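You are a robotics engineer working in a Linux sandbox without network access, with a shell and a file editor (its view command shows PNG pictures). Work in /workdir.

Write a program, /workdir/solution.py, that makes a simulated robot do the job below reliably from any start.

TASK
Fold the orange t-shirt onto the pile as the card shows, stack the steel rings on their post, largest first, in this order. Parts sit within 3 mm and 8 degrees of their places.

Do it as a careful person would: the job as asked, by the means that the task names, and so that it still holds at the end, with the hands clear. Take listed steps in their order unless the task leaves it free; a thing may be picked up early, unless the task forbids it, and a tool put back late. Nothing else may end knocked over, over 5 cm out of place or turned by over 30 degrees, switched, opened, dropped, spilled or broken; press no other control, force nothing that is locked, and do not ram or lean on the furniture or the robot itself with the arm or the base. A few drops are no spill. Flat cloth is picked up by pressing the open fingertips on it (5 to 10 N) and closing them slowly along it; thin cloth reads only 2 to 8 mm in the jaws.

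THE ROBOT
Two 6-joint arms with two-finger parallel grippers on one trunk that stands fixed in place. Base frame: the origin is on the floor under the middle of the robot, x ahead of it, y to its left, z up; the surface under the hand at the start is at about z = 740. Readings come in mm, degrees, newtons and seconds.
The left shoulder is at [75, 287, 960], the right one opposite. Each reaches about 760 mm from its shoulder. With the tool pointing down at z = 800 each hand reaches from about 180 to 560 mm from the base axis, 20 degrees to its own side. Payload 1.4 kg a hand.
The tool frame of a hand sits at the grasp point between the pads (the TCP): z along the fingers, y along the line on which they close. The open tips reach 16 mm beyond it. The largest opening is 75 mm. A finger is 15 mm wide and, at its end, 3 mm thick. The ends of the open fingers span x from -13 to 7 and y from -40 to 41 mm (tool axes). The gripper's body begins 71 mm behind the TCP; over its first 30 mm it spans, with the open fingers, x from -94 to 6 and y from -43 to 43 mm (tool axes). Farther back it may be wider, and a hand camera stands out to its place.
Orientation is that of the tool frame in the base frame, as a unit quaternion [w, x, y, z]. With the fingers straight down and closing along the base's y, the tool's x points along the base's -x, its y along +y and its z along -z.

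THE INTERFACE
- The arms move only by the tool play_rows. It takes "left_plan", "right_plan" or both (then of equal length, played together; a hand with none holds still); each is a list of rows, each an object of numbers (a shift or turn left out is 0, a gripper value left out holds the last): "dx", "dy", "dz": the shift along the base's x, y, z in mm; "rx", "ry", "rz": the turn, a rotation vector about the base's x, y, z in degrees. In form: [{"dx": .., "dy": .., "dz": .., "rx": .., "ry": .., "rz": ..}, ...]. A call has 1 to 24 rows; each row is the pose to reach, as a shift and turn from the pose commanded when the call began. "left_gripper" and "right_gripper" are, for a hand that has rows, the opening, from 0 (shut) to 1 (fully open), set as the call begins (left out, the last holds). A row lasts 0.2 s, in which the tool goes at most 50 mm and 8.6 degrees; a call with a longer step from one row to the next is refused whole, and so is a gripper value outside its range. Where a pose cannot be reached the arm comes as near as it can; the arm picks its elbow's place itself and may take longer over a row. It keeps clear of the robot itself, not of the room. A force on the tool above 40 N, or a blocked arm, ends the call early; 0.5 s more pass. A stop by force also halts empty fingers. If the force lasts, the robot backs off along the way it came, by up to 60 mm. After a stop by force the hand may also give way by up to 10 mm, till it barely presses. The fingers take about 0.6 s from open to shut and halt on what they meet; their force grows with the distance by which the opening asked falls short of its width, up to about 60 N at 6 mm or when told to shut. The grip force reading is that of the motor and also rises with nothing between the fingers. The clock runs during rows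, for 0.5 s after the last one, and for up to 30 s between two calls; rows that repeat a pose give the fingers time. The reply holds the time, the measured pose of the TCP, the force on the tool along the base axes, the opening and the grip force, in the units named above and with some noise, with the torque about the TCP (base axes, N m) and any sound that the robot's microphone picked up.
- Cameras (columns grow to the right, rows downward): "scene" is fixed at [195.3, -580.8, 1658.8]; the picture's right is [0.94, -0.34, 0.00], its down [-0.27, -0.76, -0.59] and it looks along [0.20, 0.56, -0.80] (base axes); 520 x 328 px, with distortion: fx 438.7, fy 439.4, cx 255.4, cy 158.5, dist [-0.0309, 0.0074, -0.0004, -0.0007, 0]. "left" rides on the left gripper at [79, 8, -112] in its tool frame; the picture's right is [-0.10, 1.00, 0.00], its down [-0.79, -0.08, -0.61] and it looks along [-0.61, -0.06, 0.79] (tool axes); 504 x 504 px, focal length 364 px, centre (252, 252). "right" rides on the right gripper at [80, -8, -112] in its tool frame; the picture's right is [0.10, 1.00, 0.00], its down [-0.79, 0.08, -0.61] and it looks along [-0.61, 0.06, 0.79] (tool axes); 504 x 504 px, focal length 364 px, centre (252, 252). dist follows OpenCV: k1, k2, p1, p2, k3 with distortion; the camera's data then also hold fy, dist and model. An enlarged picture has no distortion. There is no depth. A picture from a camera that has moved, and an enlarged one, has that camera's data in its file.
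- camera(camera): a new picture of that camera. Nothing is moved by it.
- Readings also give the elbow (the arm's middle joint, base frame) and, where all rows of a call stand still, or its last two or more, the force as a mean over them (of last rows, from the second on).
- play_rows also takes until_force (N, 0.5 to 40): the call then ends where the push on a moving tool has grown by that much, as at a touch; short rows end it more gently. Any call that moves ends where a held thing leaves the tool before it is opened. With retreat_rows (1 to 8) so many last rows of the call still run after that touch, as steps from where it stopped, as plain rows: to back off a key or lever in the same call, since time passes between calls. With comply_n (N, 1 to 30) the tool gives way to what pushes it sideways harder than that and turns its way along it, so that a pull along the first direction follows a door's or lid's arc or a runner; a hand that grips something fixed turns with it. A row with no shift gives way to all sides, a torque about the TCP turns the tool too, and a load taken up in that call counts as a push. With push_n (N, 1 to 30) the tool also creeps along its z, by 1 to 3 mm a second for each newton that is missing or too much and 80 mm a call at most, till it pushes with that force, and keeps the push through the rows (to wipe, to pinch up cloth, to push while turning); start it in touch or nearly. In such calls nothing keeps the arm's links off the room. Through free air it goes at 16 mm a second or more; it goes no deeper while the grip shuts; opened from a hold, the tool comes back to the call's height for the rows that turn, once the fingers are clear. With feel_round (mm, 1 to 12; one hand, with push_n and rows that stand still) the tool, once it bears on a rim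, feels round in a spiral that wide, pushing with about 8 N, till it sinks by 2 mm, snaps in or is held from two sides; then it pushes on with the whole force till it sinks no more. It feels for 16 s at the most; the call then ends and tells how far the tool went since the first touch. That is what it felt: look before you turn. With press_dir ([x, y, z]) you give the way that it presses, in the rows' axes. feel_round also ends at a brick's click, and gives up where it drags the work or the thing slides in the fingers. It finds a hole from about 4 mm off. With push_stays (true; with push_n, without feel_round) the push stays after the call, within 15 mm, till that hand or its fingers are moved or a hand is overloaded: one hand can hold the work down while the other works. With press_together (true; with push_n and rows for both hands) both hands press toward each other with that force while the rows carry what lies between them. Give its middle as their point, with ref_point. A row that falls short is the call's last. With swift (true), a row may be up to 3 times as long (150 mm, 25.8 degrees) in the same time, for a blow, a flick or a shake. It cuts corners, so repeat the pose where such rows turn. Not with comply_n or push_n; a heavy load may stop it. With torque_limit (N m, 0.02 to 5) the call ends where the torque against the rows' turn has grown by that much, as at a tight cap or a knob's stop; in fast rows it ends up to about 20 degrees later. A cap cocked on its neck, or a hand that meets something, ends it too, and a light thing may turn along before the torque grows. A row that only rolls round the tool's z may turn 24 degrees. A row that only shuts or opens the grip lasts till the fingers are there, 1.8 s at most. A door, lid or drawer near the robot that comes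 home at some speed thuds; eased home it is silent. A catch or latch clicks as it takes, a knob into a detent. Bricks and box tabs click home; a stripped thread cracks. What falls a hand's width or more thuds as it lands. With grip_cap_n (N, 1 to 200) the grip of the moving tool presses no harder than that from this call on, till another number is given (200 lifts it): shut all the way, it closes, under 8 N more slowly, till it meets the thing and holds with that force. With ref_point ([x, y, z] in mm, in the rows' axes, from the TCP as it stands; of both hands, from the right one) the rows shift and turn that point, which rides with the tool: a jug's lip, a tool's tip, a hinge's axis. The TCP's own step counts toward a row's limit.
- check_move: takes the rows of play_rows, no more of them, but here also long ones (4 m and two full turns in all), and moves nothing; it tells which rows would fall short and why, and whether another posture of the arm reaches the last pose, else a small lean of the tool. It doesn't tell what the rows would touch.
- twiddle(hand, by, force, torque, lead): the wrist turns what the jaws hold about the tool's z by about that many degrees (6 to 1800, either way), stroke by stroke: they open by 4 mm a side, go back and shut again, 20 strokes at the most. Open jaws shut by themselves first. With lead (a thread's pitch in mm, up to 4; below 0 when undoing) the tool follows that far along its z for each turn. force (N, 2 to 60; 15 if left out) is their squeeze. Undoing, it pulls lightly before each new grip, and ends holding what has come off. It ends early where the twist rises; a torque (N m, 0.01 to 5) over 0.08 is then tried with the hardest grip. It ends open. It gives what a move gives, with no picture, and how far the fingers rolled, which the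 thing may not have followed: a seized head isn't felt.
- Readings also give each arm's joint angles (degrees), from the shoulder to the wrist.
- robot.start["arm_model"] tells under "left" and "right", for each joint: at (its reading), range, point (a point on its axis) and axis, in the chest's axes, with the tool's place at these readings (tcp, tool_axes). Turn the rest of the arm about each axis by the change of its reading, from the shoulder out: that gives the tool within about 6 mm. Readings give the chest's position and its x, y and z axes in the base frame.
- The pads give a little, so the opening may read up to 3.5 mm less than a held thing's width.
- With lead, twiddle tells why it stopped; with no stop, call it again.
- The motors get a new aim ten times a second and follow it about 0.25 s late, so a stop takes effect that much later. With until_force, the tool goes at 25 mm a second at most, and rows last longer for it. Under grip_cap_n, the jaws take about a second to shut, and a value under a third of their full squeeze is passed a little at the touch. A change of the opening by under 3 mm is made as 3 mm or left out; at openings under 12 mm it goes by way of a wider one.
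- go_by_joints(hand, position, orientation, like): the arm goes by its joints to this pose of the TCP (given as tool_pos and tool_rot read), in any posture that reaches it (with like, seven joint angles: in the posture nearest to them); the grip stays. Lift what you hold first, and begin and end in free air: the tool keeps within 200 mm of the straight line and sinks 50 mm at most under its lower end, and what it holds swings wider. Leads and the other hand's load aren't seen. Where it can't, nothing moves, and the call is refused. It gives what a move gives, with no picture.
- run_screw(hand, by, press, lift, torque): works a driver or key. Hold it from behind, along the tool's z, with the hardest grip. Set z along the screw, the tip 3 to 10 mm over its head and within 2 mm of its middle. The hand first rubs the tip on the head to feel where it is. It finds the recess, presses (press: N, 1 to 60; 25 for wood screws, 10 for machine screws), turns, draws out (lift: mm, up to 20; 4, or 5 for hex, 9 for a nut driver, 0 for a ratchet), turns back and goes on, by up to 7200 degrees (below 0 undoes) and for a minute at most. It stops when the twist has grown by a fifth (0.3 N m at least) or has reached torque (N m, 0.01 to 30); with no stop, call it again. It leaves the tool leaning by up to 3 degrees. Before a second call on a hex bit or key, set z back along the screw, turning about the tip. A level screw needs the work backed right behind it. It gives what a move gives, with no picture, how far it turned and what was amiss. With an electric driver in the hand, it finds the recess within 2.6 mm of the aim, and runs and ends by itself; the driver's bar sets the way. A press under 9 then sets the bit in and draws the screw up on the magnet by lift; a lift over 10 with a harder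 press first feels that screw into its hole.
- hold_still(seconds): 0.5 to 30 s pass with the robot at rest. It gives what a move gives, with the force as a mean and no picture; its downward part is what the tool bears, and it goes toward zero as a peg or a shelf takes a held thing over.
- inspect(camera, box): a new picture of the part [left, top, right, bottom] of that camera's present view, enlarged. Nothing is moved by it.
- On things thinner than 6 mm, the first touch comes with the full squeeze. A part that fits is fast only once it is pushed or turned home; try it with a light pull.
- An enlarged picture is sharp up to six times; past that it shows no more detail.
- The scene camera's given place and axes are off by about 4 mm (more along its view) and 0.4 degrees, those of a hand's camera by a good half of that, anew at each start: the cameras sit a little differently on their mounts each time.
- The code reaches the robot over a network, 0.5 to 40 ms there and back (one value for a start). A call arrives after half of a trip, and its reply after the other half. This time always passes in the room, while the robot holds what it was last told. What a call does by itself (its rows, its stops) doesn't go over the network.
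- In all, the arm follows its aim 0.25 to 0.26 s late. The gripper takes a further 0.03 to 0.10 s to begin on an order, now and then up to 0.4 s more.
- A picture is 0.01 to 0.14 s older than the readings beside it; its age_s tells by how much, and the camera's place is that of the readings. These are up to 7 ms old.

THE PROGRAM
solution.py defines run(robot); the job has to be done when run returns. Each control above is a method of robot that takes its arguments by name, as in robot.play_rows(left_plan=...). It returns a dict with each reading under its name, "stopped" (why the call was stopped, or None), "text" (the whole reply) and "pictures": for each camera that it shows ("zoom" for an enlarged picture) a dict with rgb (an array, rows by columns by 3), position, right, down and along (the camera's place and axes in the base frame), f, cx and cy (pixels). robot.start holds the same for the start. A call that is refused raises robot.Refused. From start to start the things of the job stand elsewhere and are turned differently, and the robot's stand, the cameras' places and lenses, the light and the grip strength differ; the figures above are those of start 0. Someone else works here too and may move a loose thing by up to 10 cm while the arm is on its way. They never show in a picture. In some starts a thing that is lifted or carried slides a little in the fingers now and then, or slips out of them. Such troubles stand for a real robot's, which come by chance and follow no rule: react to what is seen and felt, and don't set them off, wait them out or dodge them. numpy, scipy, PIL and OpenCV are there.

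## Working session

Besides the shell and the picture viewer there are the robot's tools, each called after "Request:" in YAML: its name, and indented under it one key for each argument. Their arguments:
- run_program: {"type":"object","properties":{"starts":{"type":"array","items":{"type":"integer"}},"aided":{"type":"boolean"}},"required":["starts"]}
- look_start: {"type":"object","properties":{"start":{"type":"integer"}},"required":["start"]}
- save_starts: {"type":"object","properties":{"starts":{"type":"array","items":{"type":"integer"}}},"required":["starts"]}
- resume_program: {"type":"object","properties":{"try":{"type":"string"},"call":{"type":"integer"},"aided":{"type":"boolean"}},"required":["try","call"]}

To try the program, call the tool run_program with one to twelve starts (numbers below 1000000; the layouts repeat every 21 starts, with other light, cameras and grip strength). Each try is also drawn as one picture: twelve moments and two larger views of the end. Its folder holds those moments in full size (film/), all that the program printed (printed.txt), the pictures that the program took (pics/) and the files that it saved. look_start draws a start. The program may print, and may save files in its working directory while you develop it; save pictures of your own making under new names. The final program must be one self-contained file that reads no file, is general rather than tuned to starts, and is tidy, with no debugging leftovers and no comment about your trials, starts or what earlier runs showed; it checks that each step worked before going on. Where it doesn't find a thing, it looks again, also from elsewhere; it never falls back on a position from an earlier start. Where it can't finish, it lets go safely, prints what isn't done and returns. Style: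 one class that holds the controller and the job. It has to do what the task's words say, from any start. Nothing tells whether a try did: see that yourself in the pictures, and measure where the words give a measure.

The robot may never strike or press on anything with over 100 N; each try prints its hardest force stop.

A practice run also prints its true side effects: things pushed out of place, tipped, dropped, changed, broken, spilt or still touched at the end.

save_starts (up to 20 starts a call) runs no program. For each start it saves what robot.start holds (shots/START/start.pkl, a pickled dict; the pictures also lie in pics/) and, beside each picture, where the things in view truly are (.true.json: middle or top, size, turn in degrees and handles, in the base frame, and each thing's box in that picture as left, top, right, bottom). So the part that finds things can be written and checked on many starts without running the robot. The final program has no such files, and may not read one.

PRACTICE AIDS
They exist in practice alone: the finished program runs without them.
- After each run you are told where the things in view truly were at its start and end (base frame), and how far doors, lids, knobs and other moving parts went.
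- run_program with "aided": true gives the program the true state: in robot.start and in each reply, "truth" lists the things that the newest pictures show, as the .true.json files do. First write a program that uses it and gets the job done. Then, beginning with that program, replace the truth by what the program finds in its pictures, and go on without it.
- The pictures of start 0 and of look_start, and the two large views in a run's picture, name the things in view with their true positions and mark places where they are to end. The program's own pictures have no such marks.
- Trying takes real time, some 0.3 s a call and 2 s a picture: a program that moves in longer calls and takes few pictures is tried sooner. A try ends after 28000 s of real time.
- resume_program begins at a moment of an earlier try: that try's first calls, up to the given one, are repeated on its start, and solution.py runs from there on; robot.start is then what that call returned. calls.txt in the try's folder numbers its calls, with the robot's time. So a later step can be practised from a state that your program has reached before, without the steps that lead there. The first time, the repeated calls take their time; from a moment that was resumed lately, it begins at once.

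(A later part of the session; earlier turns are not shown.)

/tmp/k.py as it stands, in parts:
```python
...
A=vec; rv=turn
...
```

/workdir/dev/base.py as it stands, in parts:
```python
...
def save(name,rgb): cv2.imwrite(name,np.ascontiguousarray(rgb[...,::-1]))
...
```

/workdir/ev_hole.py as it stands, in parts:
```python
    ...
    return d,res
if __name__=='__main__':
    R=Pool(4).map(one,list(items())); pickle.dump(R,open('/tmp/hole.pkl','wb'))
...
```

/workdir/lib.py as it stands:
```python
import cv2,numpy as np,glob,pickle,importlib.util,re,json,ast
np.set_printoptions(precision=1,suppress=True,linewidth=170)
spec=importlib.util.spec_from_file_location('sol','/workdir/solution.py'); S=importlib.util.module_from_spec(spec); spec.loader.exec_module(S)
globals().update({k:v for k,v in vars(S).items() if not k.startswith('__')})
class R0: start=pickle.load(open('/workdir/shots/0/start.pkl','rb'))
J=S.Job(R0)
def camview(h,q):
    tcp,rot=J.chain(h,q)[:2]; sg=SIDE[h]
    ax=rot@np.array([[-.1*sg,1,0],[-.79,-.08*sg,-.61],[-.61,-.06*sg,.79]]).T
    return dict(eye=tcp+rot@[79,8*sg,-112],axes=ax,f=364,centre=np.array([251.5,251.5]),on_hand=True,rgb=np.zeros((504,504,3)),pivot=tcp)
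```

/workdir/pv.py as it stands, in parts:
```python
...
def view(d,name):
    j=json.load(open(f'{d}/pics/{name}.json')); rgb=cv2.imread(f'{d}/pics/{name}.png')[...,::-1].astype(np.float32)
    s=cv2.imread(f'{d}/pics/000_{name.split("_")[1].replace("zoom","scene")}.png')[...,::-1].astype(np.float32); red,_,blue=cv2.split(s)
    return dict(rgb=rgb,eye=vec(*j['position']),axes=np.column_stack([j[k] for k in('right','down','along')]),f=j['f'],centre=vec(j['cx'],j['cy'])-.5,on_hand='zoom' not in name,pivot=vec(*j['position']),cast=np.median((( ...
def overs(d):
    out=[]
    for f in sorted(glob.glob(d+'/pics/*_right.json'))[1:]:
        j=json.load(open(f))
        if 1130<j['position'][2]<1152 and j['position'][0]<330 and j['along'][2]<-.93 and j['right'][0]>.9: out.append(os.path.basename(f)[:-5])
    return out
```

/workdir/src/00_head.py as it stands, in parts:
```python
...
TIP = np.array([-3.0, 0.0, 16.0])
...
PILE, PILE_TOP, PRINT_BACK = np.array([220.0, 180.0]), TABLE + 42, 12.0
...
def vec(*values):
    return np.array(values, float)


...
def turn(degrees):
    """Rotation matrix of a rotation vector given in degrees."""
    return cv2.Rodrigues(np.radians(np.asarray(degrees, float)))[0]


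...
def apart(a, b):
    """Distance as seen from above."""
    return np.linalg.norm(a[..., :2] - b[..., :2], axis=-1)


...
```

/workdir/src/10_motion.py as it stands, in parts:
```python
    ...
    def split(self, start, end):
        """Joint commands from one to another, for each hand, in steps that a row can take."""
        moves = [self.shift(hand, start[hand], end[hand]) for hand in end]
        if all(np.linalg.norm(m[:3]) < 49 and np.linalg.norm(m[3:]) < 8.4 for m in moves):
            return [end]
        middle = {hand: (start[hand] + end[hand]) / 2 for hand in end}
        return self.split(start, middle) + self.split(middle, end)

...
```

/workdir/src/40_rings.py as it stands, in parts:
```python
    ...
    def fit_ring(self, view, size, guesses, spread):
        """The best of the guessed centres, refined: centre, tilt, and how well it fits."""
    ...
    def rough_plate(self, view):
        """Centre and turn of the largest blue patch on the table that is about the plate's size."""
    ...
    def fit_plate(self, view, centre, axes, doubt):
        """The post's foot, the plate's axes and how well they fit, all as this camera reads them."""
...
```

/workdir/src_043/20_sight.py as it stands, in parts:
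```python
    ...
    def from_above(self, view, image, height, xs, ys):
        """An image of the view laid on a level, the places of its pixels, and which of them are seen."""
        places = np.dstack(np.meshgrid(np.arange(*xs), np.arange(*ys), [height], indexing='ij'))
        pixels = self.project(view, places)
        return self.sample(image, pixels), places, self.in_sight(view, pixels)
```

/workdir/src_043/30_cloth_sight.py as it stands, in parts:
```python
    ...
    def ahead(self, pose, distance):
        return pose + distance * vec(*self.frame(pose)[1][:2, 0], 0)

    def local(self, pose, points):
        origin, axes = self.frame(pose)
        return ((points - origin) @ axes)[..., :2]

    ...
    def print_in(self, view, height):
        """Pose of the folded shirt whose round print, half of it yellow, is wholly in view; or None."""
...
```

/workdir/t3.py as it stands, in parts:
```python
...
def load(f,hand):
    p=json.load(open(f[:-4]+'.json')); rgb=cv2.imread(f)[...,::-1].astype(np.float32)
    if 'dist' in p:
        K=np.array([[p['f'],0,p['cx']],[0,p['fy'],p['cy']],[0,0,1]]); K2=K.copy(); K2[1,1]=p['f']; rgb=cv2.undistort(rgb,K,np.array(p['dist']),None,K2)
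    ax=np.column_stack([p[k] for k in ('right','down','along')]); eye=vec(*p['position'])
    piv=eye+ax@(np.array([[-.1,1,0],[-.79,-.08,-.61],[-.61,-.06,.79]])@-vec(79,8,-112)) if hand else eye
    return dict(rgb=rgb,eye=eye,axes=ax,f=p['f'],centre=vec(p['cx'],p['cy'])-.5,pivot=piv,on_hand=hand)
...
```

```bash
cd /workdir; rm -rf src_044; cp -r src src_044; cat pv.py; cat > m44.py <<'E'
from pv import *
import sys
def tile(im,t,s=250):
    im=cv2.resize(im,(s,s)); cv2.putText(im,t,(2,12),0,0.45,(0,255,0)); return im
def mont(ts,n,f):
    ts+= [ts[0]*0]*(-len(ts)%n); cv2.imwrite(f,np.vstack([np.hstack(ts[i:i+n]) for i in range(0,len(ts),n)]))
if __name__=='__main__':
  for s,a in(('7023',42),('7018',60)):
    fs=sorted(glob.glob(f'runs/044_start{s}/pics/*.png')); print(s,len(fs),fs[-1])
    fs=[f for f in fs if json.load(open(f[:-3]+'json'))['position'][2]<1060]
    mont([tile(cv2.imread(f),f.split('/')[-1][:-4],200) for f in fs[-a:]][:42],7,f'pics/r{s}.png')
E
python3 m44.py
```

```text
from lib import *
import os
def view(d,name):
    j=json.load(open(f'{d}/pics/{name}.json')); rgb=cv2.imread(f'{d}/pics/{name}.png')[...,::-1].astype(np.float32)
    s=cv2.imread(f'{d}/pics/000_{name.split("_")[1].replace("zoom","scene")}.png')[...,::-1].astype(np.float32); red,_,blue=cv2.split(s)
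    return dict(rgb=rgb,eye=vec(*j['position']),axes=np.column_stack([j[k] for k in('right','down','along')]),f=j['f'],centre=vec(j['cx'],j['cy'])-.5,on_hand='zoom' not in name,pivot=vec(*j['position']),cast=np.median(((red-blue)/(red+10))[blue>=np.percentile(blue,80)]))
def overs(d):
    out=[]
    for f in sorted(glob.glob(d+'/pics/*_right.json'))[1:]:
        j=json.load(open(f))
        if 1130<j['position'][2]<1152 and j['position'][0]<330 and j['along'][2]<-.93 and j['right'][0]>.9: out.append(os.path.basename(f)[:-5])
    return out
7023 85 runs/044_start7023/pics/363_right.png
7018 116 runs/044_start7018/pics/455_right.png
```

View /workdir/pics/r7023.png

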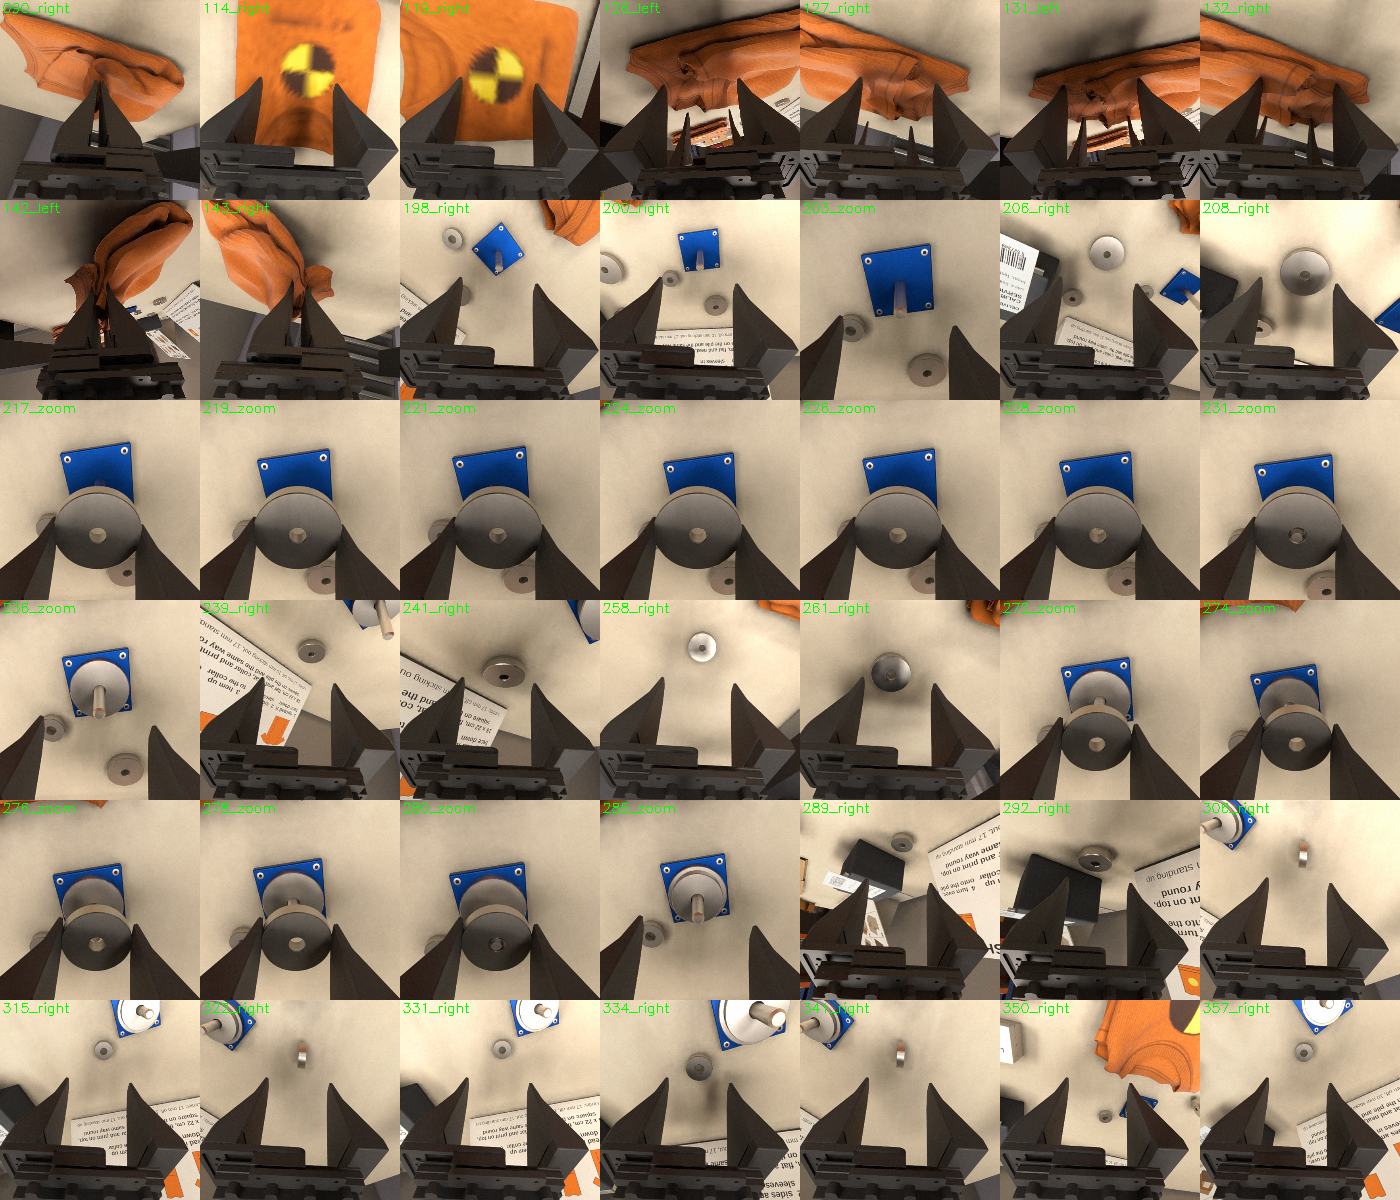

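View /workdir/pics/r7018.png

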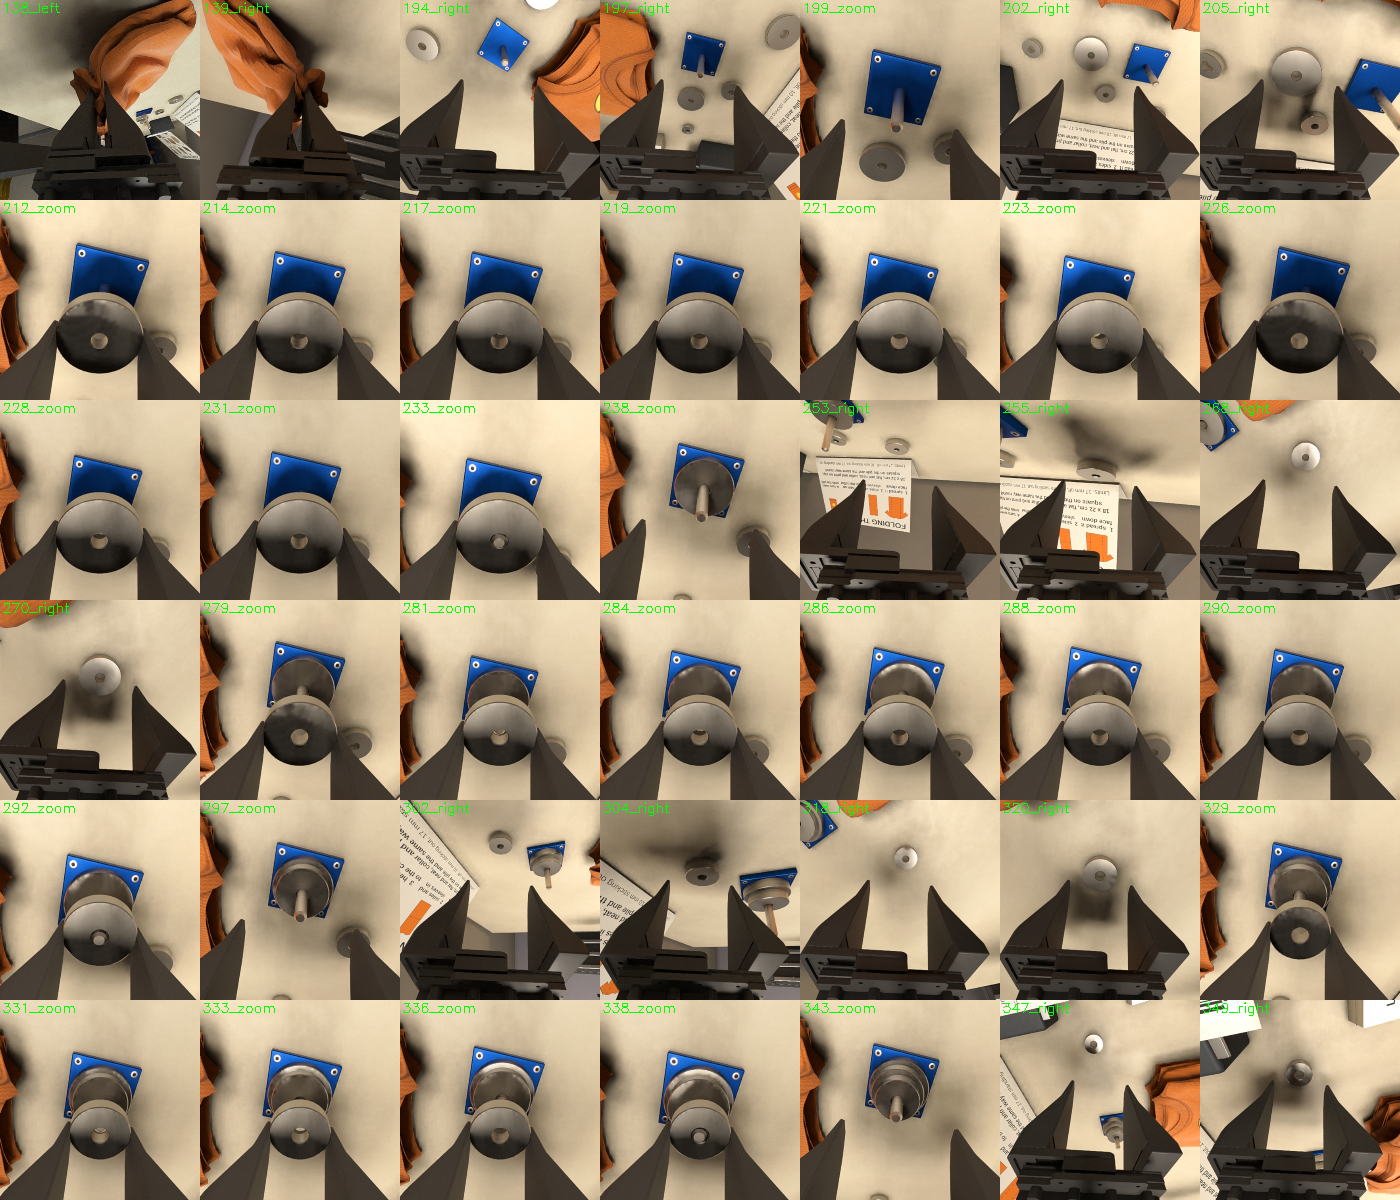

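```bash
cd /workdir; cat > s44.py <<'E'
from m44 import *
import sys
ts=[]
for d in sorted(glob.glob(f'runs/{sys.argv[1]}_*')):
    o=overs(d); a=[J.print_in(view(d,n),PILE_TOP) for n in o if int(n[:3])<50][-1]; v=view(d,[n for n in o if int(n[:3])>50][0]); b=J.print_in(v,PILE_TOP+26)
    x,y=J.ahead(a,12)[:2].astype(int); im=J.from_above(v,v['rgb'],800,(x-170,x+170),(y-170,y+170))[0].clip(0,255).astype(np.uint8)
    ts.append(tile(np.ascontiguousarray(im[::-1,::-1,::-1]),d[-4:],374)); print(d,None if b is None else np.round([*J.local(a,b),b[2]-a[2]]))
mont(ts,4,'pics/m.png')
E
python3 s44.py 044; python3 - <<'E'
from m44 import *
d='runs/044_start7018'
fs=sorted(glob.glob(d+'/pics/*.png')); fs=[f for f in fs if int(f.split('/')[-1][:3])>349]
mont([tile(cv2.imread(f),f.split('/')[-1][:-4],250) for f in fs if 'zoom' in f],6,'pics/r.png')
E
```

```text
runs/044_start7014 [25. -6. -7.]
runs/044_start7016 [32. -4.  1.]
runs/044_start7017 [ 36.  15. -16.]
runs/044_start7018 [13.  9. -8.]
runs/044_start7019 [-8. -1.  3.]
runs/044_start7022 [3. 3. 8.]
runs/044_start7023 [10.  6. -6.]
runs/044_start7024 [-9. 10.  7.]
runs/044_start7025 [2. 3. 3.]
runs/044_start7026 [ 23.  21. -12.]
runs/044_start7028 [ 3. -5. -2.]
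runs/044_start7030 [-1. 10. -7.]
```

View /workdir/pics/m.png

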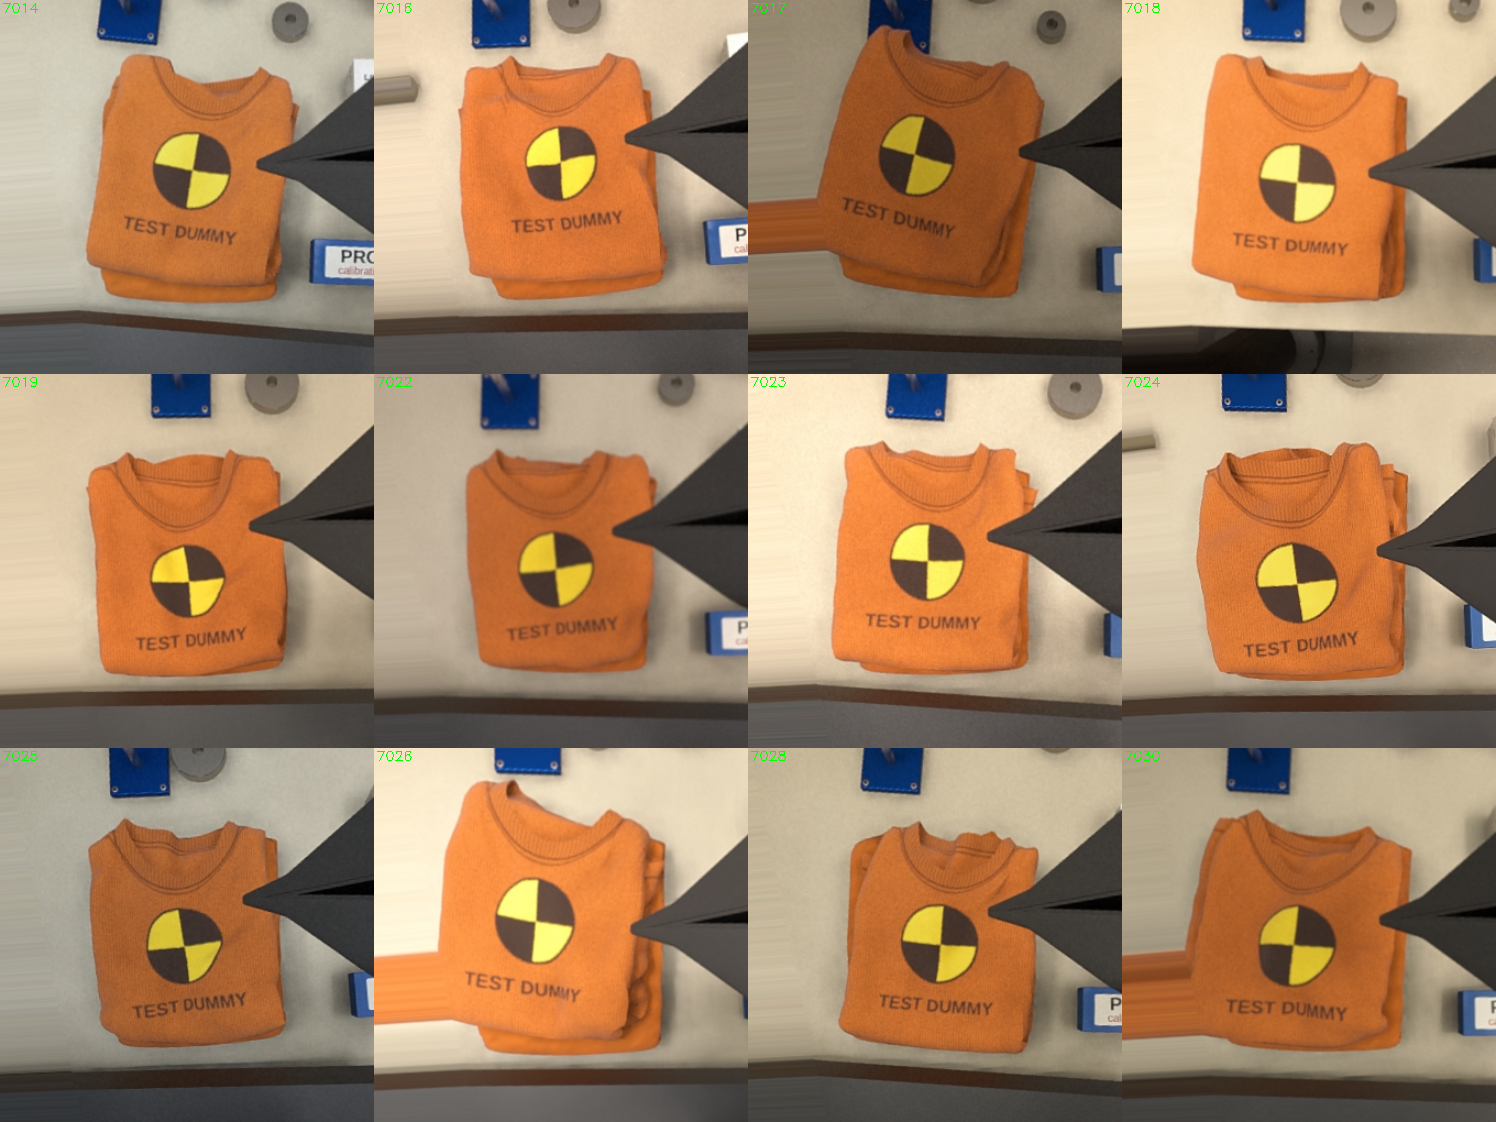

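View /workdir/pics/r.png

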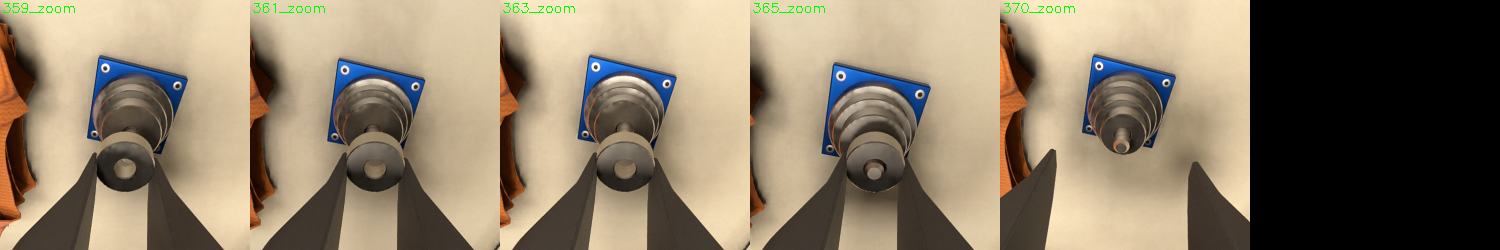

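```bash
cd /workdir; cat > q1.py <<'E'
from m44 import *
R=[]
for run in ('037','041','042','043','044'):
  for d in sorted(glob.glob(f'runs/{run}_start*')):
    if '3116' in d: continue
    o=overs(d); a=[J.print_in(view(d,n),PILE_TOP) for n in o if int(n[:3])<50][-1]; last=[n for n in o if int(n[:3])>50][0]; b=J.print_in(view(d,last),PILE_TOP+26)
    def tip(f,h):
        j=json.load(open(f)); A=np.column_stack([j[k] for k in('right','down','along')]); s=1 if h=='left' else -1
        T=np.array([[-.1*s,1,0],[-.79,-.08*s,-.61],[-.61,-.06*s,.79]]).T; return vec(*j['position'])+A@T.T@(TIP-(79.5,8*s,-112))
    fl=[f for f in sorted(glob.glob(d+'/pics/*_left.json')) if int(f.split('/')[-1][:3])<int(last[:3])][-1]; n=int(fl.split('/')[-1][:3])
    fr=[f for f in sorted(glob.glob(d+'/pics/*_right.json')) if int(f.split('/')[-1][:3])>n][0]
    sp=apart(tip(fl,'left'),tip(fr,'right')); ex=np.clip(sp-106,-30,30); c=run>='043'
    u,v=J.local(a,b); y=b[2]-a[2]; R.append([int(run),sp,u,v-c*(0.22*ex+1),y-c*(0.1*ex-2.5),v,y])
    if c: print(d[5:],np.round(R[-1][1:]))
R=np.array(R); np.save('R.npy',R)
for sel,n in((R[:,0]<43,'old'),(R[:,0]>=43,'new'),(R[:,0]>0,'all')):
    r=R[sel]; print(n,'spread',r[:,1].mean().round(),[ (np.polyfit(r[:,1]-106,r[:,k],1).round(2).tolist(), r[:,k].std().round(1)) for k in(2,3,4,5,6)])
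E
python3 q1.py & python3 - <<'E'
from m44 import *
d='runs/044_start7018'
for name,size,seat in(('370_zoom',31,36),('343_zoom',31,36),('343_zoom',40,24),('297_zoom',40,24),('297_zoom',49,12),('238_zoom',49,12),('238_zoom',58,0),('199_zoom',58,0)):
    v=view(d,name); v0=view(d,'199_zoom'); foot,ang=J.rough_plate(v0); foot,axes,_=J.fit_plate(v0,foot,turn([0,0,ang]),4)
    foot,axes,ps=J.fit_plate(v,foot,axes,1.5); place=foot+(seat+6)*axes[:,2]
    c,_,sh=J.fit_ring(v,size,place+[(x,y,0) for x in range(-3,4) for y in range(-3,4)],vec(3,3,3,3,3)); print(name,size,round(ps,2),round(sh,2),(c-place).round(1))
E
wait
```

```text
370_zoom 31 0.76 0.75 [ 0.6 -1.1 -0.3]
343_zoom 31 0.76 0.38 [-2.9  5.   4. ]
343_zoom 40 0.76 0.73 [-0.2 -1.2 -0.7]
297_zoom 40 0.76 0.34 [-2.6  6.4  9.4]
297_zoom 49 0.76 0.68 [0.  0.2 2. ]
238_zoom 49 0.75 0.47 [-3.3  5.3  5.1]
238_zoom 58 0.75 0.63 [0.2 0.7 5.4]
199_zoom 58 0.92 0.35 [-1.4  6.9 10. ]
043_start6007 [104.   5.   9.  -5.  10.  -8.]
043_start6008 [105.  25.  -5.   7.  -4.   4.]
043_start6009 [124.  -2.  -8.  -6.  -3.  -6.]
043_start6012 [133.  -3.  -6.   2.   1.   3.]
043_start6013 [88.  6.  9.  3.  6. -2.]
043_start6014 [99. 15. -2.  1. -3. -3.]
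043_start6016 [114.  -9.  10.   4.  13.   3.]
043_start6019 [113.  13.   8.   0.  10.  -1.]
043_start6021 [129.  16.  -6.   4.   0.   4.]
043_start6023 [96. 24. 15. -4. 14. -7.]
043_start6024 [128.  14.  -8.   8.  -3.   8.]
043_start6025 [100.   9.  -1.  10.  -1.   7.]
044_start7014 [113.  25.  -9.  -5.  -6.  -7.]
044_start7016 [103.  32.  -4.   4.  -4.   1.]
044_start7017 [114.  36.  13. -15.  15. -16.]
044_start7018 [109.  13.   7.  -6.   9.  -8.]
044_start7019 [129.  -8.  -7.   3.  -1.   3.]
044_start7022 [106.   3.   2.  10.   3.   8.]
044_start7023 [107.  10.   4.  -3.   6.  -6.]
044_start7024 [118.  -9.   7.   8.  10.   7.]
044_start7025 [100.   2.   3.   6.   3.   3.]
044_start7026 [112.  23.  19. -10.  21. -12.]
044_start7028 [116.   3.  -9.  -1.  -5.  -2.]
044_start7030 [110.  -1.   8.  -5.  10.  -7.]
old spread 108.0 [([0.04, 5.31], np.float64(15.5)), ([-0.31, 0.69], np.float64(9.6)), ([-0.1, 2.64], np.float64(5.6)), ([-0.31, 0.69], np.float64(9.6)), ([-0.1, 2.64], np.float64(5.6))]
new spread 111.0 [([-0.32, 11.75], np.float64(12.5)), ([-0.34, 3.86], np.float64(8.2)), ([0.0, 0.42], np.float64(6.4)), ([-0.12, 4.86], np.float64(7.4)), ([0.1, -2.08], np.float64(6.5))]
all spread 110.0 [([-0.04, 7.45], np.float64(14.6)), ([-0.31, 1.9], np.float64(9.1)), ([-0.08, 1.88], np.float64(6.0)), ([-0.24, 2.54], np.float64(9.0)), ([-0.06, 1.0], np.float64(6.3))]
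```

```bash
cd /workdir && cat src/40_rings.py
```

```text
    # ---------------------------------------------------------- seeing rings

    @staticmethod
    def ring_edges(centre, size, eye, rot=np.eye(3), count=48):
        """The rim and the hole on a ring's top face, and its lower rim where it faces the eye."""
        toward = (eye - centre) @ rot
        bearing = np.arctan2(toward[..., 1:2], toward[..., :1])
        whole = np.linspace(0, 2 * np.pi, count, endpoint=False)
        angle = bearing + np.r_[whole, whole[::2], np.linspace(-1, 1, count // 4)]
        radius = np.repeat([size / 2, HOLE / 2, size / 2], [count, count // 2, count // 4])
        level = np.repeat([THICK / 2, -THICK / 2], [count + count // 2, count // 4]) + 0 * angle
        points = np.stack([radius * np.cos(angle), radius * np.sin(angle), level], -1)
        tangents = np.stack([-np.sin(angle), np.cos(angle), 0 * angle], -1)
        return centre[..., None, :] + points @ rot.T, tangents @ rot.T

    def fit_ring(self, view, size, guesses, spread):
        """The best of the guessed centres, refined: centre, tilt, and how well it fits."""
        scores = self.evidence(view, self.grain(view), *self.ring_edges(guesses, size, view['eye']))

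        def outline(x):
            return self.traced(view, *self.ring_edges(x[:3], size, view['eye'], turn([*x[3:], 0]), 96))

        x, share = self.snap(self.tones(view), outline, np.r_[guesses[scores.argmax()], 0, 0],
                             spread, (6, 3, 2, 2), 0.03)
        return x[:3], x[3:], share

    @staticmethod
    def blueness(view):
        rgb = cv2.GaussianBlur(view['rgb'], (0, 0), 0.7)
        return (rgb[..., 2] - rgb[..., 0]) / (rgb[..., 2] + rgb[..., 0] + 30)

    def rough_plate(self, view):
        """Centre and turn of the largest blue patch on the table that is about the plate's size."""
        count, labels, stats, _ = cv2.connectedComponentsWithStats(
            cv2.morphologyEx((self.blueness(view) > 0.25).astype(np.uint8), cv2.MORPH_CLOSE, np.ones((5, 5))))
        for i in 1 + np.argsort(-stats[1:, 4]):
            points = self.ground(view, np.argwhere(labels == i)[:, ::-1], PLATE_TOP)[:, :2]
            centre, sides, angle = cv2.minAreaRect(points.astype(np.float32))
            if np.abs(vec(*sides) - PLATE).max() < 12:
                return vec(*centre, PLATE_TOP), angle
        return None

    def fit_plate(self, view, centre, axes, doubt):
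        """The post's foot, the plate's axes and how well they fit, all as this camera reads them."""
        run = np.linspace(-0.47, 0.47, 30)[:, None]
        ways = [turn([0, 0, 90 * k])[:, 0] for k in range(4)]
        points = PLATE * np.vstack([run * way + np.cross(way, UP) / 2 for way in ways])
        tangents = np.repeat(ways, len(run), 0)

        def outline(x):
            rot = turn(x[3:]) @ axes
            return self.traced(view, x[:3] + points @ rot.T, tangents @ rot.T)

        x, share = self.snap(self.blueness(view), outline, np.r_[centre, 0, 0, 0],
                             vec(15, 15, 10, doubt, doubt, 2 * doubt), (36, 16, 6, 3, 2), 0.05, falling=True)
        return x[:3], turn(x[3:]) @ axes, share

    def rings_in(self, view, plate):
        """What looks like a loose ring in a view from above, and the clutter on the table."""
        rgb, places, seen = self.from_above(view, view['rgb'], TABLE + THICK, (300, 790), (-540, 200))
        grain = self.grain(dict(rgb=rgb)) * seen[..., None]
        x, y = np.meshgrid(*[np.arange(-36, 37)] * 2)
        double, radii = 2 * np.arctan2(y, x), np.arange(13, 33)

        def circle(radius):
            band = np.exp(-2 * (np.hypot(x, y) - radius) ** 2)
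            return sum(cv2.filter2D(grain[..., k], -1, band * part(double) / band.sum())
                       for k, part in enumerate((np.cos, np.sin)))

        scores = np.dstack([circle(radius) for radius in radii]) + 0.4 * circle(HOLE / 2)[..., None]
        best, rings = scores.max(2) * (apart(places, plate) > 38), []
        while best.max() > 0.6:
            peak = np.unravel_index(best.argmax(), best.shape)
            size = min(RINGS, key=lambda size: abs(np.log(size / 2 / radii[scores[peak].argmax()])))
            rings.append(dict(centre=places[peak] - UP * THICK / 2, size=size, score=best.max()))
            best[apart(places, places[peak]) < size / 2 + 12] = 0
        return rings, self.clutter(rgb, places, seen, plate, rings)

    @staticmethod
    def clutter(rgb, places, seen, plate, rings):
        """Points on all that isn't bare table, each at the height that it may reach."""
        tone = np.log(cv2.GaussianBlur(rgb, (0, 0), 2) + 10)
        tone -= np.median(tone[seen & (places[..., 0] > 430) & (places[..., 0] < 680)], axis=0)
        odd = ((np.ptp(tone, axis=2) > 0.13) | (tone.mean(2) < -1.0)) & seen
        tops = TALL * cv2.morphologyEx(odd.astype(np.uint8), cv2.MORPH_OPEN, np.ones((9, 9)))
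        known = [(ring['centre'], ring['size'] / 2, TABLE + THICK) for ring in rings]
        known += [(plate, 40, PLATE_TOP), (plate, RINGS[0] / 2, PLATE_TOP + 36), (plate, 7, PLATE_TOP + POST)]
        for centre, radius, _ in known:
            tops[apart(places, centre) < radius + 18] = 0
        for centre, radius, top in known:
            tops[apart(places, centre) < radius] = top
        points = np.dstack([places[..., :2], tops])[::5, ::5].reshape(-1, 3)
        return points[points[:, 2] > 0]

    def survey(self, viewpoints):
        """Looks over the post and the rings with the right hand's camera."""
        self.park('left')
        views = []
        for x, y in viewpoints:
            self.travel({'right': (vec(x, y, 975), attitude(0))}, 0, hold=1)
            view = self.look('right')
            plate = self.rough_plate(view)
            views.append((view, plate))
            self.plate = self.plate or plate
        found = [self.rings_in(view, (plate or self.plate)[0]) for view, plate in views] if self.plate else []
        self.loose = list(self.put_by)
        for (view, _), (rings, own) in zip(views, found):
            tall = np.vstack([clutter[clutter[:, 2] == TALL] for _, clutter in found])
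            hidden = ~self.in_sight(view, self.project(view, tall * (1, 1, 0) + TABLE * UP))
            clutter = np.vstack([own, tall[hidden]])
            for ring in rings:
                others = apart(clutter, ring['centre']) > ring['size'] / 2 + 2
                self.loose.append(dict(ring, clutter=clutter[others] - flat(ring['centre'])))

    # --------------------------------------------------------- stacking rings

    def room(self, place, rot, width, clutter):
        """The least gap between the hand, with its fingertips at a place, and what stands around."""
        shell = [(x, side * (width / 2 + 3 + 0.3 * back), 16 - back) for back in np.linspace(0, 87, 8)
                 for x in (7, -3 - 0.45 * back, -13 - 0.93 * back) for side in (1, -1)]
        shell += [(x, y, -71) for x in (-94, -44, 6) for y in (-25, 0, 25)]
        shell += [(x, y, z) for x in (30, 62, 98) for y in (-26, 0, 26) for z in (-95, -130)]
        points = place + (shell - TIP) @ rot.T
        centre, axes = self.frame(self.pile)
        pile = [centre + axes @ (u, v, TALL + 10 - TABLE) for u in np.linspace(-125, 125, 26)
                for v in np.linspace(-105, 105, 22)]
        things = np.vstack([clutter, pile])
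        things = things[apart(things, place) < 200]
        gaps = np.maximum(apart(points[:, None], things), points[:, None, 2] - things[:, 2])
        return gaps.min(initial=100)

    def grasp_for(self, hand, centre, size, clutter, leans=LEANS, bend=48):
        """Room, lean and attitude of the most upright grasp that the hand has room for."""
        place, bearing, best = flat(centre) + (TABLE + 3) * UP, self.bearing(hand, centre), None
        for lean in leans:
            for swing in (0, 20, -20, 40, -40, 60, -60, 80, -80, 100, -100):
                rot = attitude(bearing + swing, 0, lean)
                if self.can_reach(hand, place, rot, bend):
                    grasp = self.room(place, rot, min(size + 22, OPEN), clutter), lean, rot
                    if grasp[0] > 12:
                        return grasp
                    best = grasp if best is None or grasp[0] > best[0] + 2 else best
        return best

    def best_grasp(self, ring):
        """Hand, lean and attitude for taking a ring; the right hand, upright, if it can."""
        clutter, options = ring['clutter'] + flat(ring['centre']), []
        for hand in ('right', 'left'):
            grasp = (self.grasp_for(hand, ring['centre'], ring['size'], clutter)
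                     or self.grasp_for(hand, ring['centre'], ring['size'], clutter, LEANS[-2:], 36))
            if grasp:
                options.append((grasp[1] + 10 * (hand == 'left') + 5 * max(12 - grasp[0], 0), hand, *grasp[1:]))
            if options and options[0][0] < 10:
                break
        if not options:
            raise RuntimeError('a ring lies out of reach')
        return min(options, key=lambda option: option[0])[1:]

    def ring_near(self, hand, size, centre, span):
        """The ring of this size that lies on the table about here, as the hand's camera sees it."""
        steps = np.linspace(-span, span, 2 * span // 3 * 2 + 1)
        guesses = centre + [(x, y, 0) for x in steps for y in steps]
        found, _, share = self.fit_ring(self.look(hand), size, guesses, vec(6, 6, 5, 4, 4))
        return found if share > 0.5 and abs(found[2] - TABLE - THICK / 2) < 26 else None

    def holds(self, hand, size):
        return abs(self.opening(hand) - size + 1.5) < 3.5

    @staticmethod
    def tips_for(centre, lean, rot, height=0):
        """Where the fingertips hold a ring on the table, or the place this high on their way to it."""
        low = flat(centre + rot @ (TIP - (-4 + 0.12 * lean, 0, 12))) + (TABLE + 0.17 * lean) * UP
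        return low + rot[:, 2] * height / rot[2, 2]

    def pick_ring(self, ring):
        """Takes a ring off the table, looking at it on the way down. Gives the hand and its lean."""
        size = ring['size']
        for _ in range(3):
            hand, lean, rot = self.best_grasp(ring)
            self.park('right' if hand == 'left' else 'left')
            self.travel({hand: (self.tips_for(ring['centre'], lean, rot, CARRY - TABLE), rot)},
                        min(size + 22, OPEN), hold=1)
            centre = self.ring_near(hand, size, flat(ring['centre']) + (TABLE + THICK / 2) * UP, 51)
            if centre is None:
                return None
            ring['centre'] = centre
            if self.can_reach(hand, self.tips_for(centre, lean, rot), rot):
                break
        self.move({hand: (self.tips_for(centre, lean, rot, 32), rot)}, pace=25, hold=1)
        self.settle([hand], 5, 1)
        centre = self.ring_near(hand, size, centre, 18)
        if centre is not None:
            self.touch_down({hand: (self.tips_for(centre, lean, rot), rot)}, 2)
            self.grip([hand], 0, 2)
            self.taken_at[hand] = self.pose(hand)
            if not self.holds(hand, size):
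                self.grip([hand], min(size + 22, OPEN), 2)
        self.rise(hand)
        return (hand, lean) if self.holds(hand, size) else None

    def put_down(self, hand, size, place, rot):
        """Leaves the held ring on the table. The jaws stay shut where the hand doesn't get down to it."""
        self.travel({hand: (flat(place) + CARRY * UP, rot)})
        if not self.holds(hand, size):
            return False
        self.move({hand: (place + 25 * UP, rot)}, pace=25)
        self.touch_down({hand: (place, rot)}, 2)
        landed = self.pose(hand)[0][2] < place[2] + 20
        if landed:
            self.grip([hand], min(size + 22, OPEN), 2)
        self.rise(hand)
        return landed

    def bring_near(self, ring, hand, lean):
        """Puts the held ring down left of the pile, where the right hand can take it upright."""
        size = ring['size']
        tops = [(other['centre'], TABLE + THICK) for other in self.loose if other['size'] != size]
        clutter = np.array([flat(centre) + (x, y, top) for centre, top in tops + [(self.plate[0], TALL)]
                            for x in (-30, 0, 30) for y in (-30, 0, 30)])
        spots = [vec(x, self.pile[1] + y, TABLE + THICK / 2)
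                 for x in range(280, 440, 30) for y in range(165, 320, 30)]
        for spot in sorted(spots, key=lambda spot: apart(spot, self.plate[0]) + 2 * max(340 - spot[0], 0)):
            if apart(clutter, spot).min() < 60:
                continue
            down = self.grasp_for(hand, spot, size, clutter, [lean])
            up = self.grasp_for('right', spot, size, clutter, [0], 56)
            if not down or not up or min(down[0], up[0]) <= 12:
                continue
            if self.put_down(hand, size, self.tips_for(spot, lean, down[2]), down[2]):
                ring.update(centre=spot, clutter=clutter - flat(spot))
                self.put_by = [dict(ring, score=0.9)]
                return True
            if not self.holds(hand, size):
                return False
        raise RuntimeError('no free place to take a ring afresh')

    def sight_post(self):
        """Finds the post from close by, in the attitude in which the rings will go onto it."""
        foot, angle = self.plate
        for _ in range(2):
            grasps = (self.grasp_for('right', foot, RINGS[0], np.zeros((0, 3)), [0], bend) for bend in (60, 54, 48, 36))
            rot = next(filter(None, grasps), (0, 0, attitude(self.bearing('right', foot))))[2]
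            self.travel({'right': (flat(foot) + CARRY * UP, rot)}, OPEN, hold=1)
            foot, angle = self.rough_plate(self.look('right')) or (foot, angle)
        self.move({'right': (foot + (POST + 14) * UP, rot)}, pace=25, hold=1)
        view = self.look('right', CLOSE_UP)
        foot, angle = self.rough_plate(view) or (foot, angle)
        foot, axes, share = self.fit_plate(view, foot, turn([0, 0, angle]), 4)
        self.rise('right')
        self.plate, self.post = ((foot, angle), (foot, axes, rot)) if share > 0.6 else (None, None)

    def sight_hole(self, size):
        """The lower mouth of the held ring's hole in the tool, the way from it to the post's top,
        and the ring's tilt against the plate. A ring's bevel makes it seem farther off, the smaller it is."""
        view = self.look('right', CLOSE_UP)
        tcp, rot = self.pose('right', point=TCP)
        foot, axes, plate_share = self.fit_plate(view, *self.post[:2], 0.6)
        guesses = tcp + [(x, y, z) for x in range(-22, 12) for y in range(-4, 5) for z in range(0, 26)] @ rot.T
        centre, tilt, ring_share = self.fit_ring(view, size, guesses, vec(4, 4, 4, 5, 5))
        if min(plate_share, ring_share) < 0.4:
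            return None
        normal = turn([*tilt, 0])[:, 2]
        mouth = centre - normal * THICK / 2 + 0.095 * (RINGS[0] - size) * unit(view['eye'] - centre)
        level = turn(np.degrees(np.cross(axes[:, 2], UP)))
        self.post = foot, *self.post[1:]
        return ((mouth - tcp) @ rot, level @ (foot + POST * axes[:, 2] - mouth),
                np.degrees(np.cross(normal, axes[:, 2])))

    def line_up(self, size, rot):
        """Brings the held ring's hole just over the post, by sight. Gives the gap that is left."""
        hand, mouth = 'right', vec(-5, 0, 18)
        self.move({hand: (self.post[0] + (POST + 18) * UP, rot)}, pace=20, point=mouth, hold=1)
        for tried in range(8):
            seen = self.sight_hole(size) if self.holds(hand, size) else None
            if seen is None:
                return None
            mouth, way, tilt = seen[0], seen[1] - self.drift, seen[2]
            if tried and -11 < way[2] and np.hypot(*way[:2]) < 1 + 0.15 * tried:
                return -way[2]
            if not tried and np.linalg.norm(tilt) > 3:
                rot = turn(tilt * min(1, 10 / np.linalg.norm(tilt))) @ rot
            place = self.pose(hand, point=mouth)[0] + way + (6 if tried else 8) * UP
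            self.goal[hand] = self.solve(hand, place, rot, self.goal[hand], mouth)
            self.alight([hand])
        return None

    def thread_ring(self, size, seat):
        """Lowers the held ring over the post and leaves it at its seat.

        Where it lands on the post's top instead, the next try allows for the hand's drift on the way down."""
        hand, (foot, _, rot) = 'right', self.post
        self.travel({hand: (flat(foot) + CARRY * UP, rot)})
        for _ in range(4):
            gap = self.line_up(size, rot) if self.holds(hand, size) else None
            if gap is not None:
                self.nudge(hand, -(gap + 18) * UP)
                seen = self.sight_hole(size) if self.holds(hand, size) else None
                if seen is not None and seen[1][2] > 7 and np.hypot(*seen[1][:2]) < 3.5:
                    self.nudge(hand, flat(seen[1]) - max(POST - seat - seen[1][2], 1) * UP, 8)
                    self.grip([hand], min(size + 16, OPEN), 2)
                elif seen is not None:
                    self.drift = 0.6 * self.drift - 0.4 * np.clip(flat(seen[1]), -4, 4)
            self.rise(hand)
            if not self.holds(hand, size):
                break

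    def is_stacked(self, size, seat):
        """Whether a ring of this size lies level on the post at its seat."""
        foot, axes, rot = self.post
        self.move({'right': (foot + (POST + 28) * UP, rot)}, OPEN, hold=1)
        view = self.look('right', CLOSE_UP)
        foot, axes, _ = self.fit_plate(view, foot, axes, 1.5)
        place = foot + (seat + THICK / 2) * axes[:, 2]
        guesses = place + [(x, y, 0) for x in range(-3, 4) for y in range(-3, 4)]
        centre, _, share = self.fit_ring(view, size, guesses, vec(3, 3, 3, 3, 3))
        self.rise('right')
        return share > 0.45 and np.linalg.norm(centre - place) < 6

    def stack_ring(self, size, seat):
        """Tries to get the likeliest ring of this size onto the post."""
        def promise(ring):
            misses = sum(apart(ring['centre'], place) < 30 for place in self.missed)
            return ring['score'] - 0.3 * misses - 0.7 * (ring['size'] != size)

        likely = [ring for ring in self.loose if abs(ring['size'] - size) < 10 * (len(self.missed) > 1) + 1]
        if not likely:
            self.missed.append(FREE)
            return False
        ring = dict(max(likely, key=promise), size=size)
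        self.missed.append(ring['centre'])
        for _ in range(3):
            grasp = self.pick_ring(ring)
            if grasp is None:
                return False
            if grasp == ('right', 0):
                self.thread_ring(size, seat)
                if not self.holds('right', size):
                    return self.is_stacked(size, seat)
            if not self.bring_near(ring, *grasp):
                return False
        return False

    def stack_rings(self):
        self.bend = 35
        for tried in range(4):
            self.survey(VIEWPOINTS[tried % 2])
            if self.plate is not None:
                self.sight_post()
            if self.post is not None:
                break
        else:
            raise RuntimeError('the post was not found')
        for count, size in enumerate(RINGS):
            self.missed, self.put_by = [], []
            for tried in range(8):
                if self.stack_ring(size, count * THICK):
                    break
                self.survey(VIEWPOINTS[tried % 2])
            else:
                raise RuntimeError(f'the {size:.0f} mm ring is not on the post')
            self.loose = [ring for ring in self.loose if ring['size'] != size]

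    # ---------------------------------------------------------------- the job

    def withdraw(self):
        """Puts back whatever the hands still hold, and takes them clear."""
        laden = {hand: pose for hand, pose in self.taken_at.items()
                 if self.opening(hand) > 1.4 and self.state[hand + '_grip_force'] > 10}
        if laden:
            self.move_by(laden, 50 * UP, pace=25)
            self.travel({hand: (flat(place) + CARRY * UP, rot) for hand, (place, rot) in laden.items()})
            self.move({hand: (place + 25 * UP, rot) for hand, (place, rot) in laden.items()}, pace=25)
            self.touch_down(laden, 2)
            self.grip(laden, OPEN, 2)
        for hand in HANDS:
            self.rise(hand)
            self.park(hand)

    def run(self):
        steps = {'folding the shirt onto the pile': self.fold_shirt, 'stacking the rings': self.stack_rings}
        try:
            for name, step in list(steps.items()):
                step()
                del steps[name]
        except (RuntimeError, ValueError, self.robot.Refused) as trouble:
            print(f'Not done: {" and ".join(steps)} ({trouble}).')
        self.withdraw()


def run(robot):
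    Job(robot).run()
```

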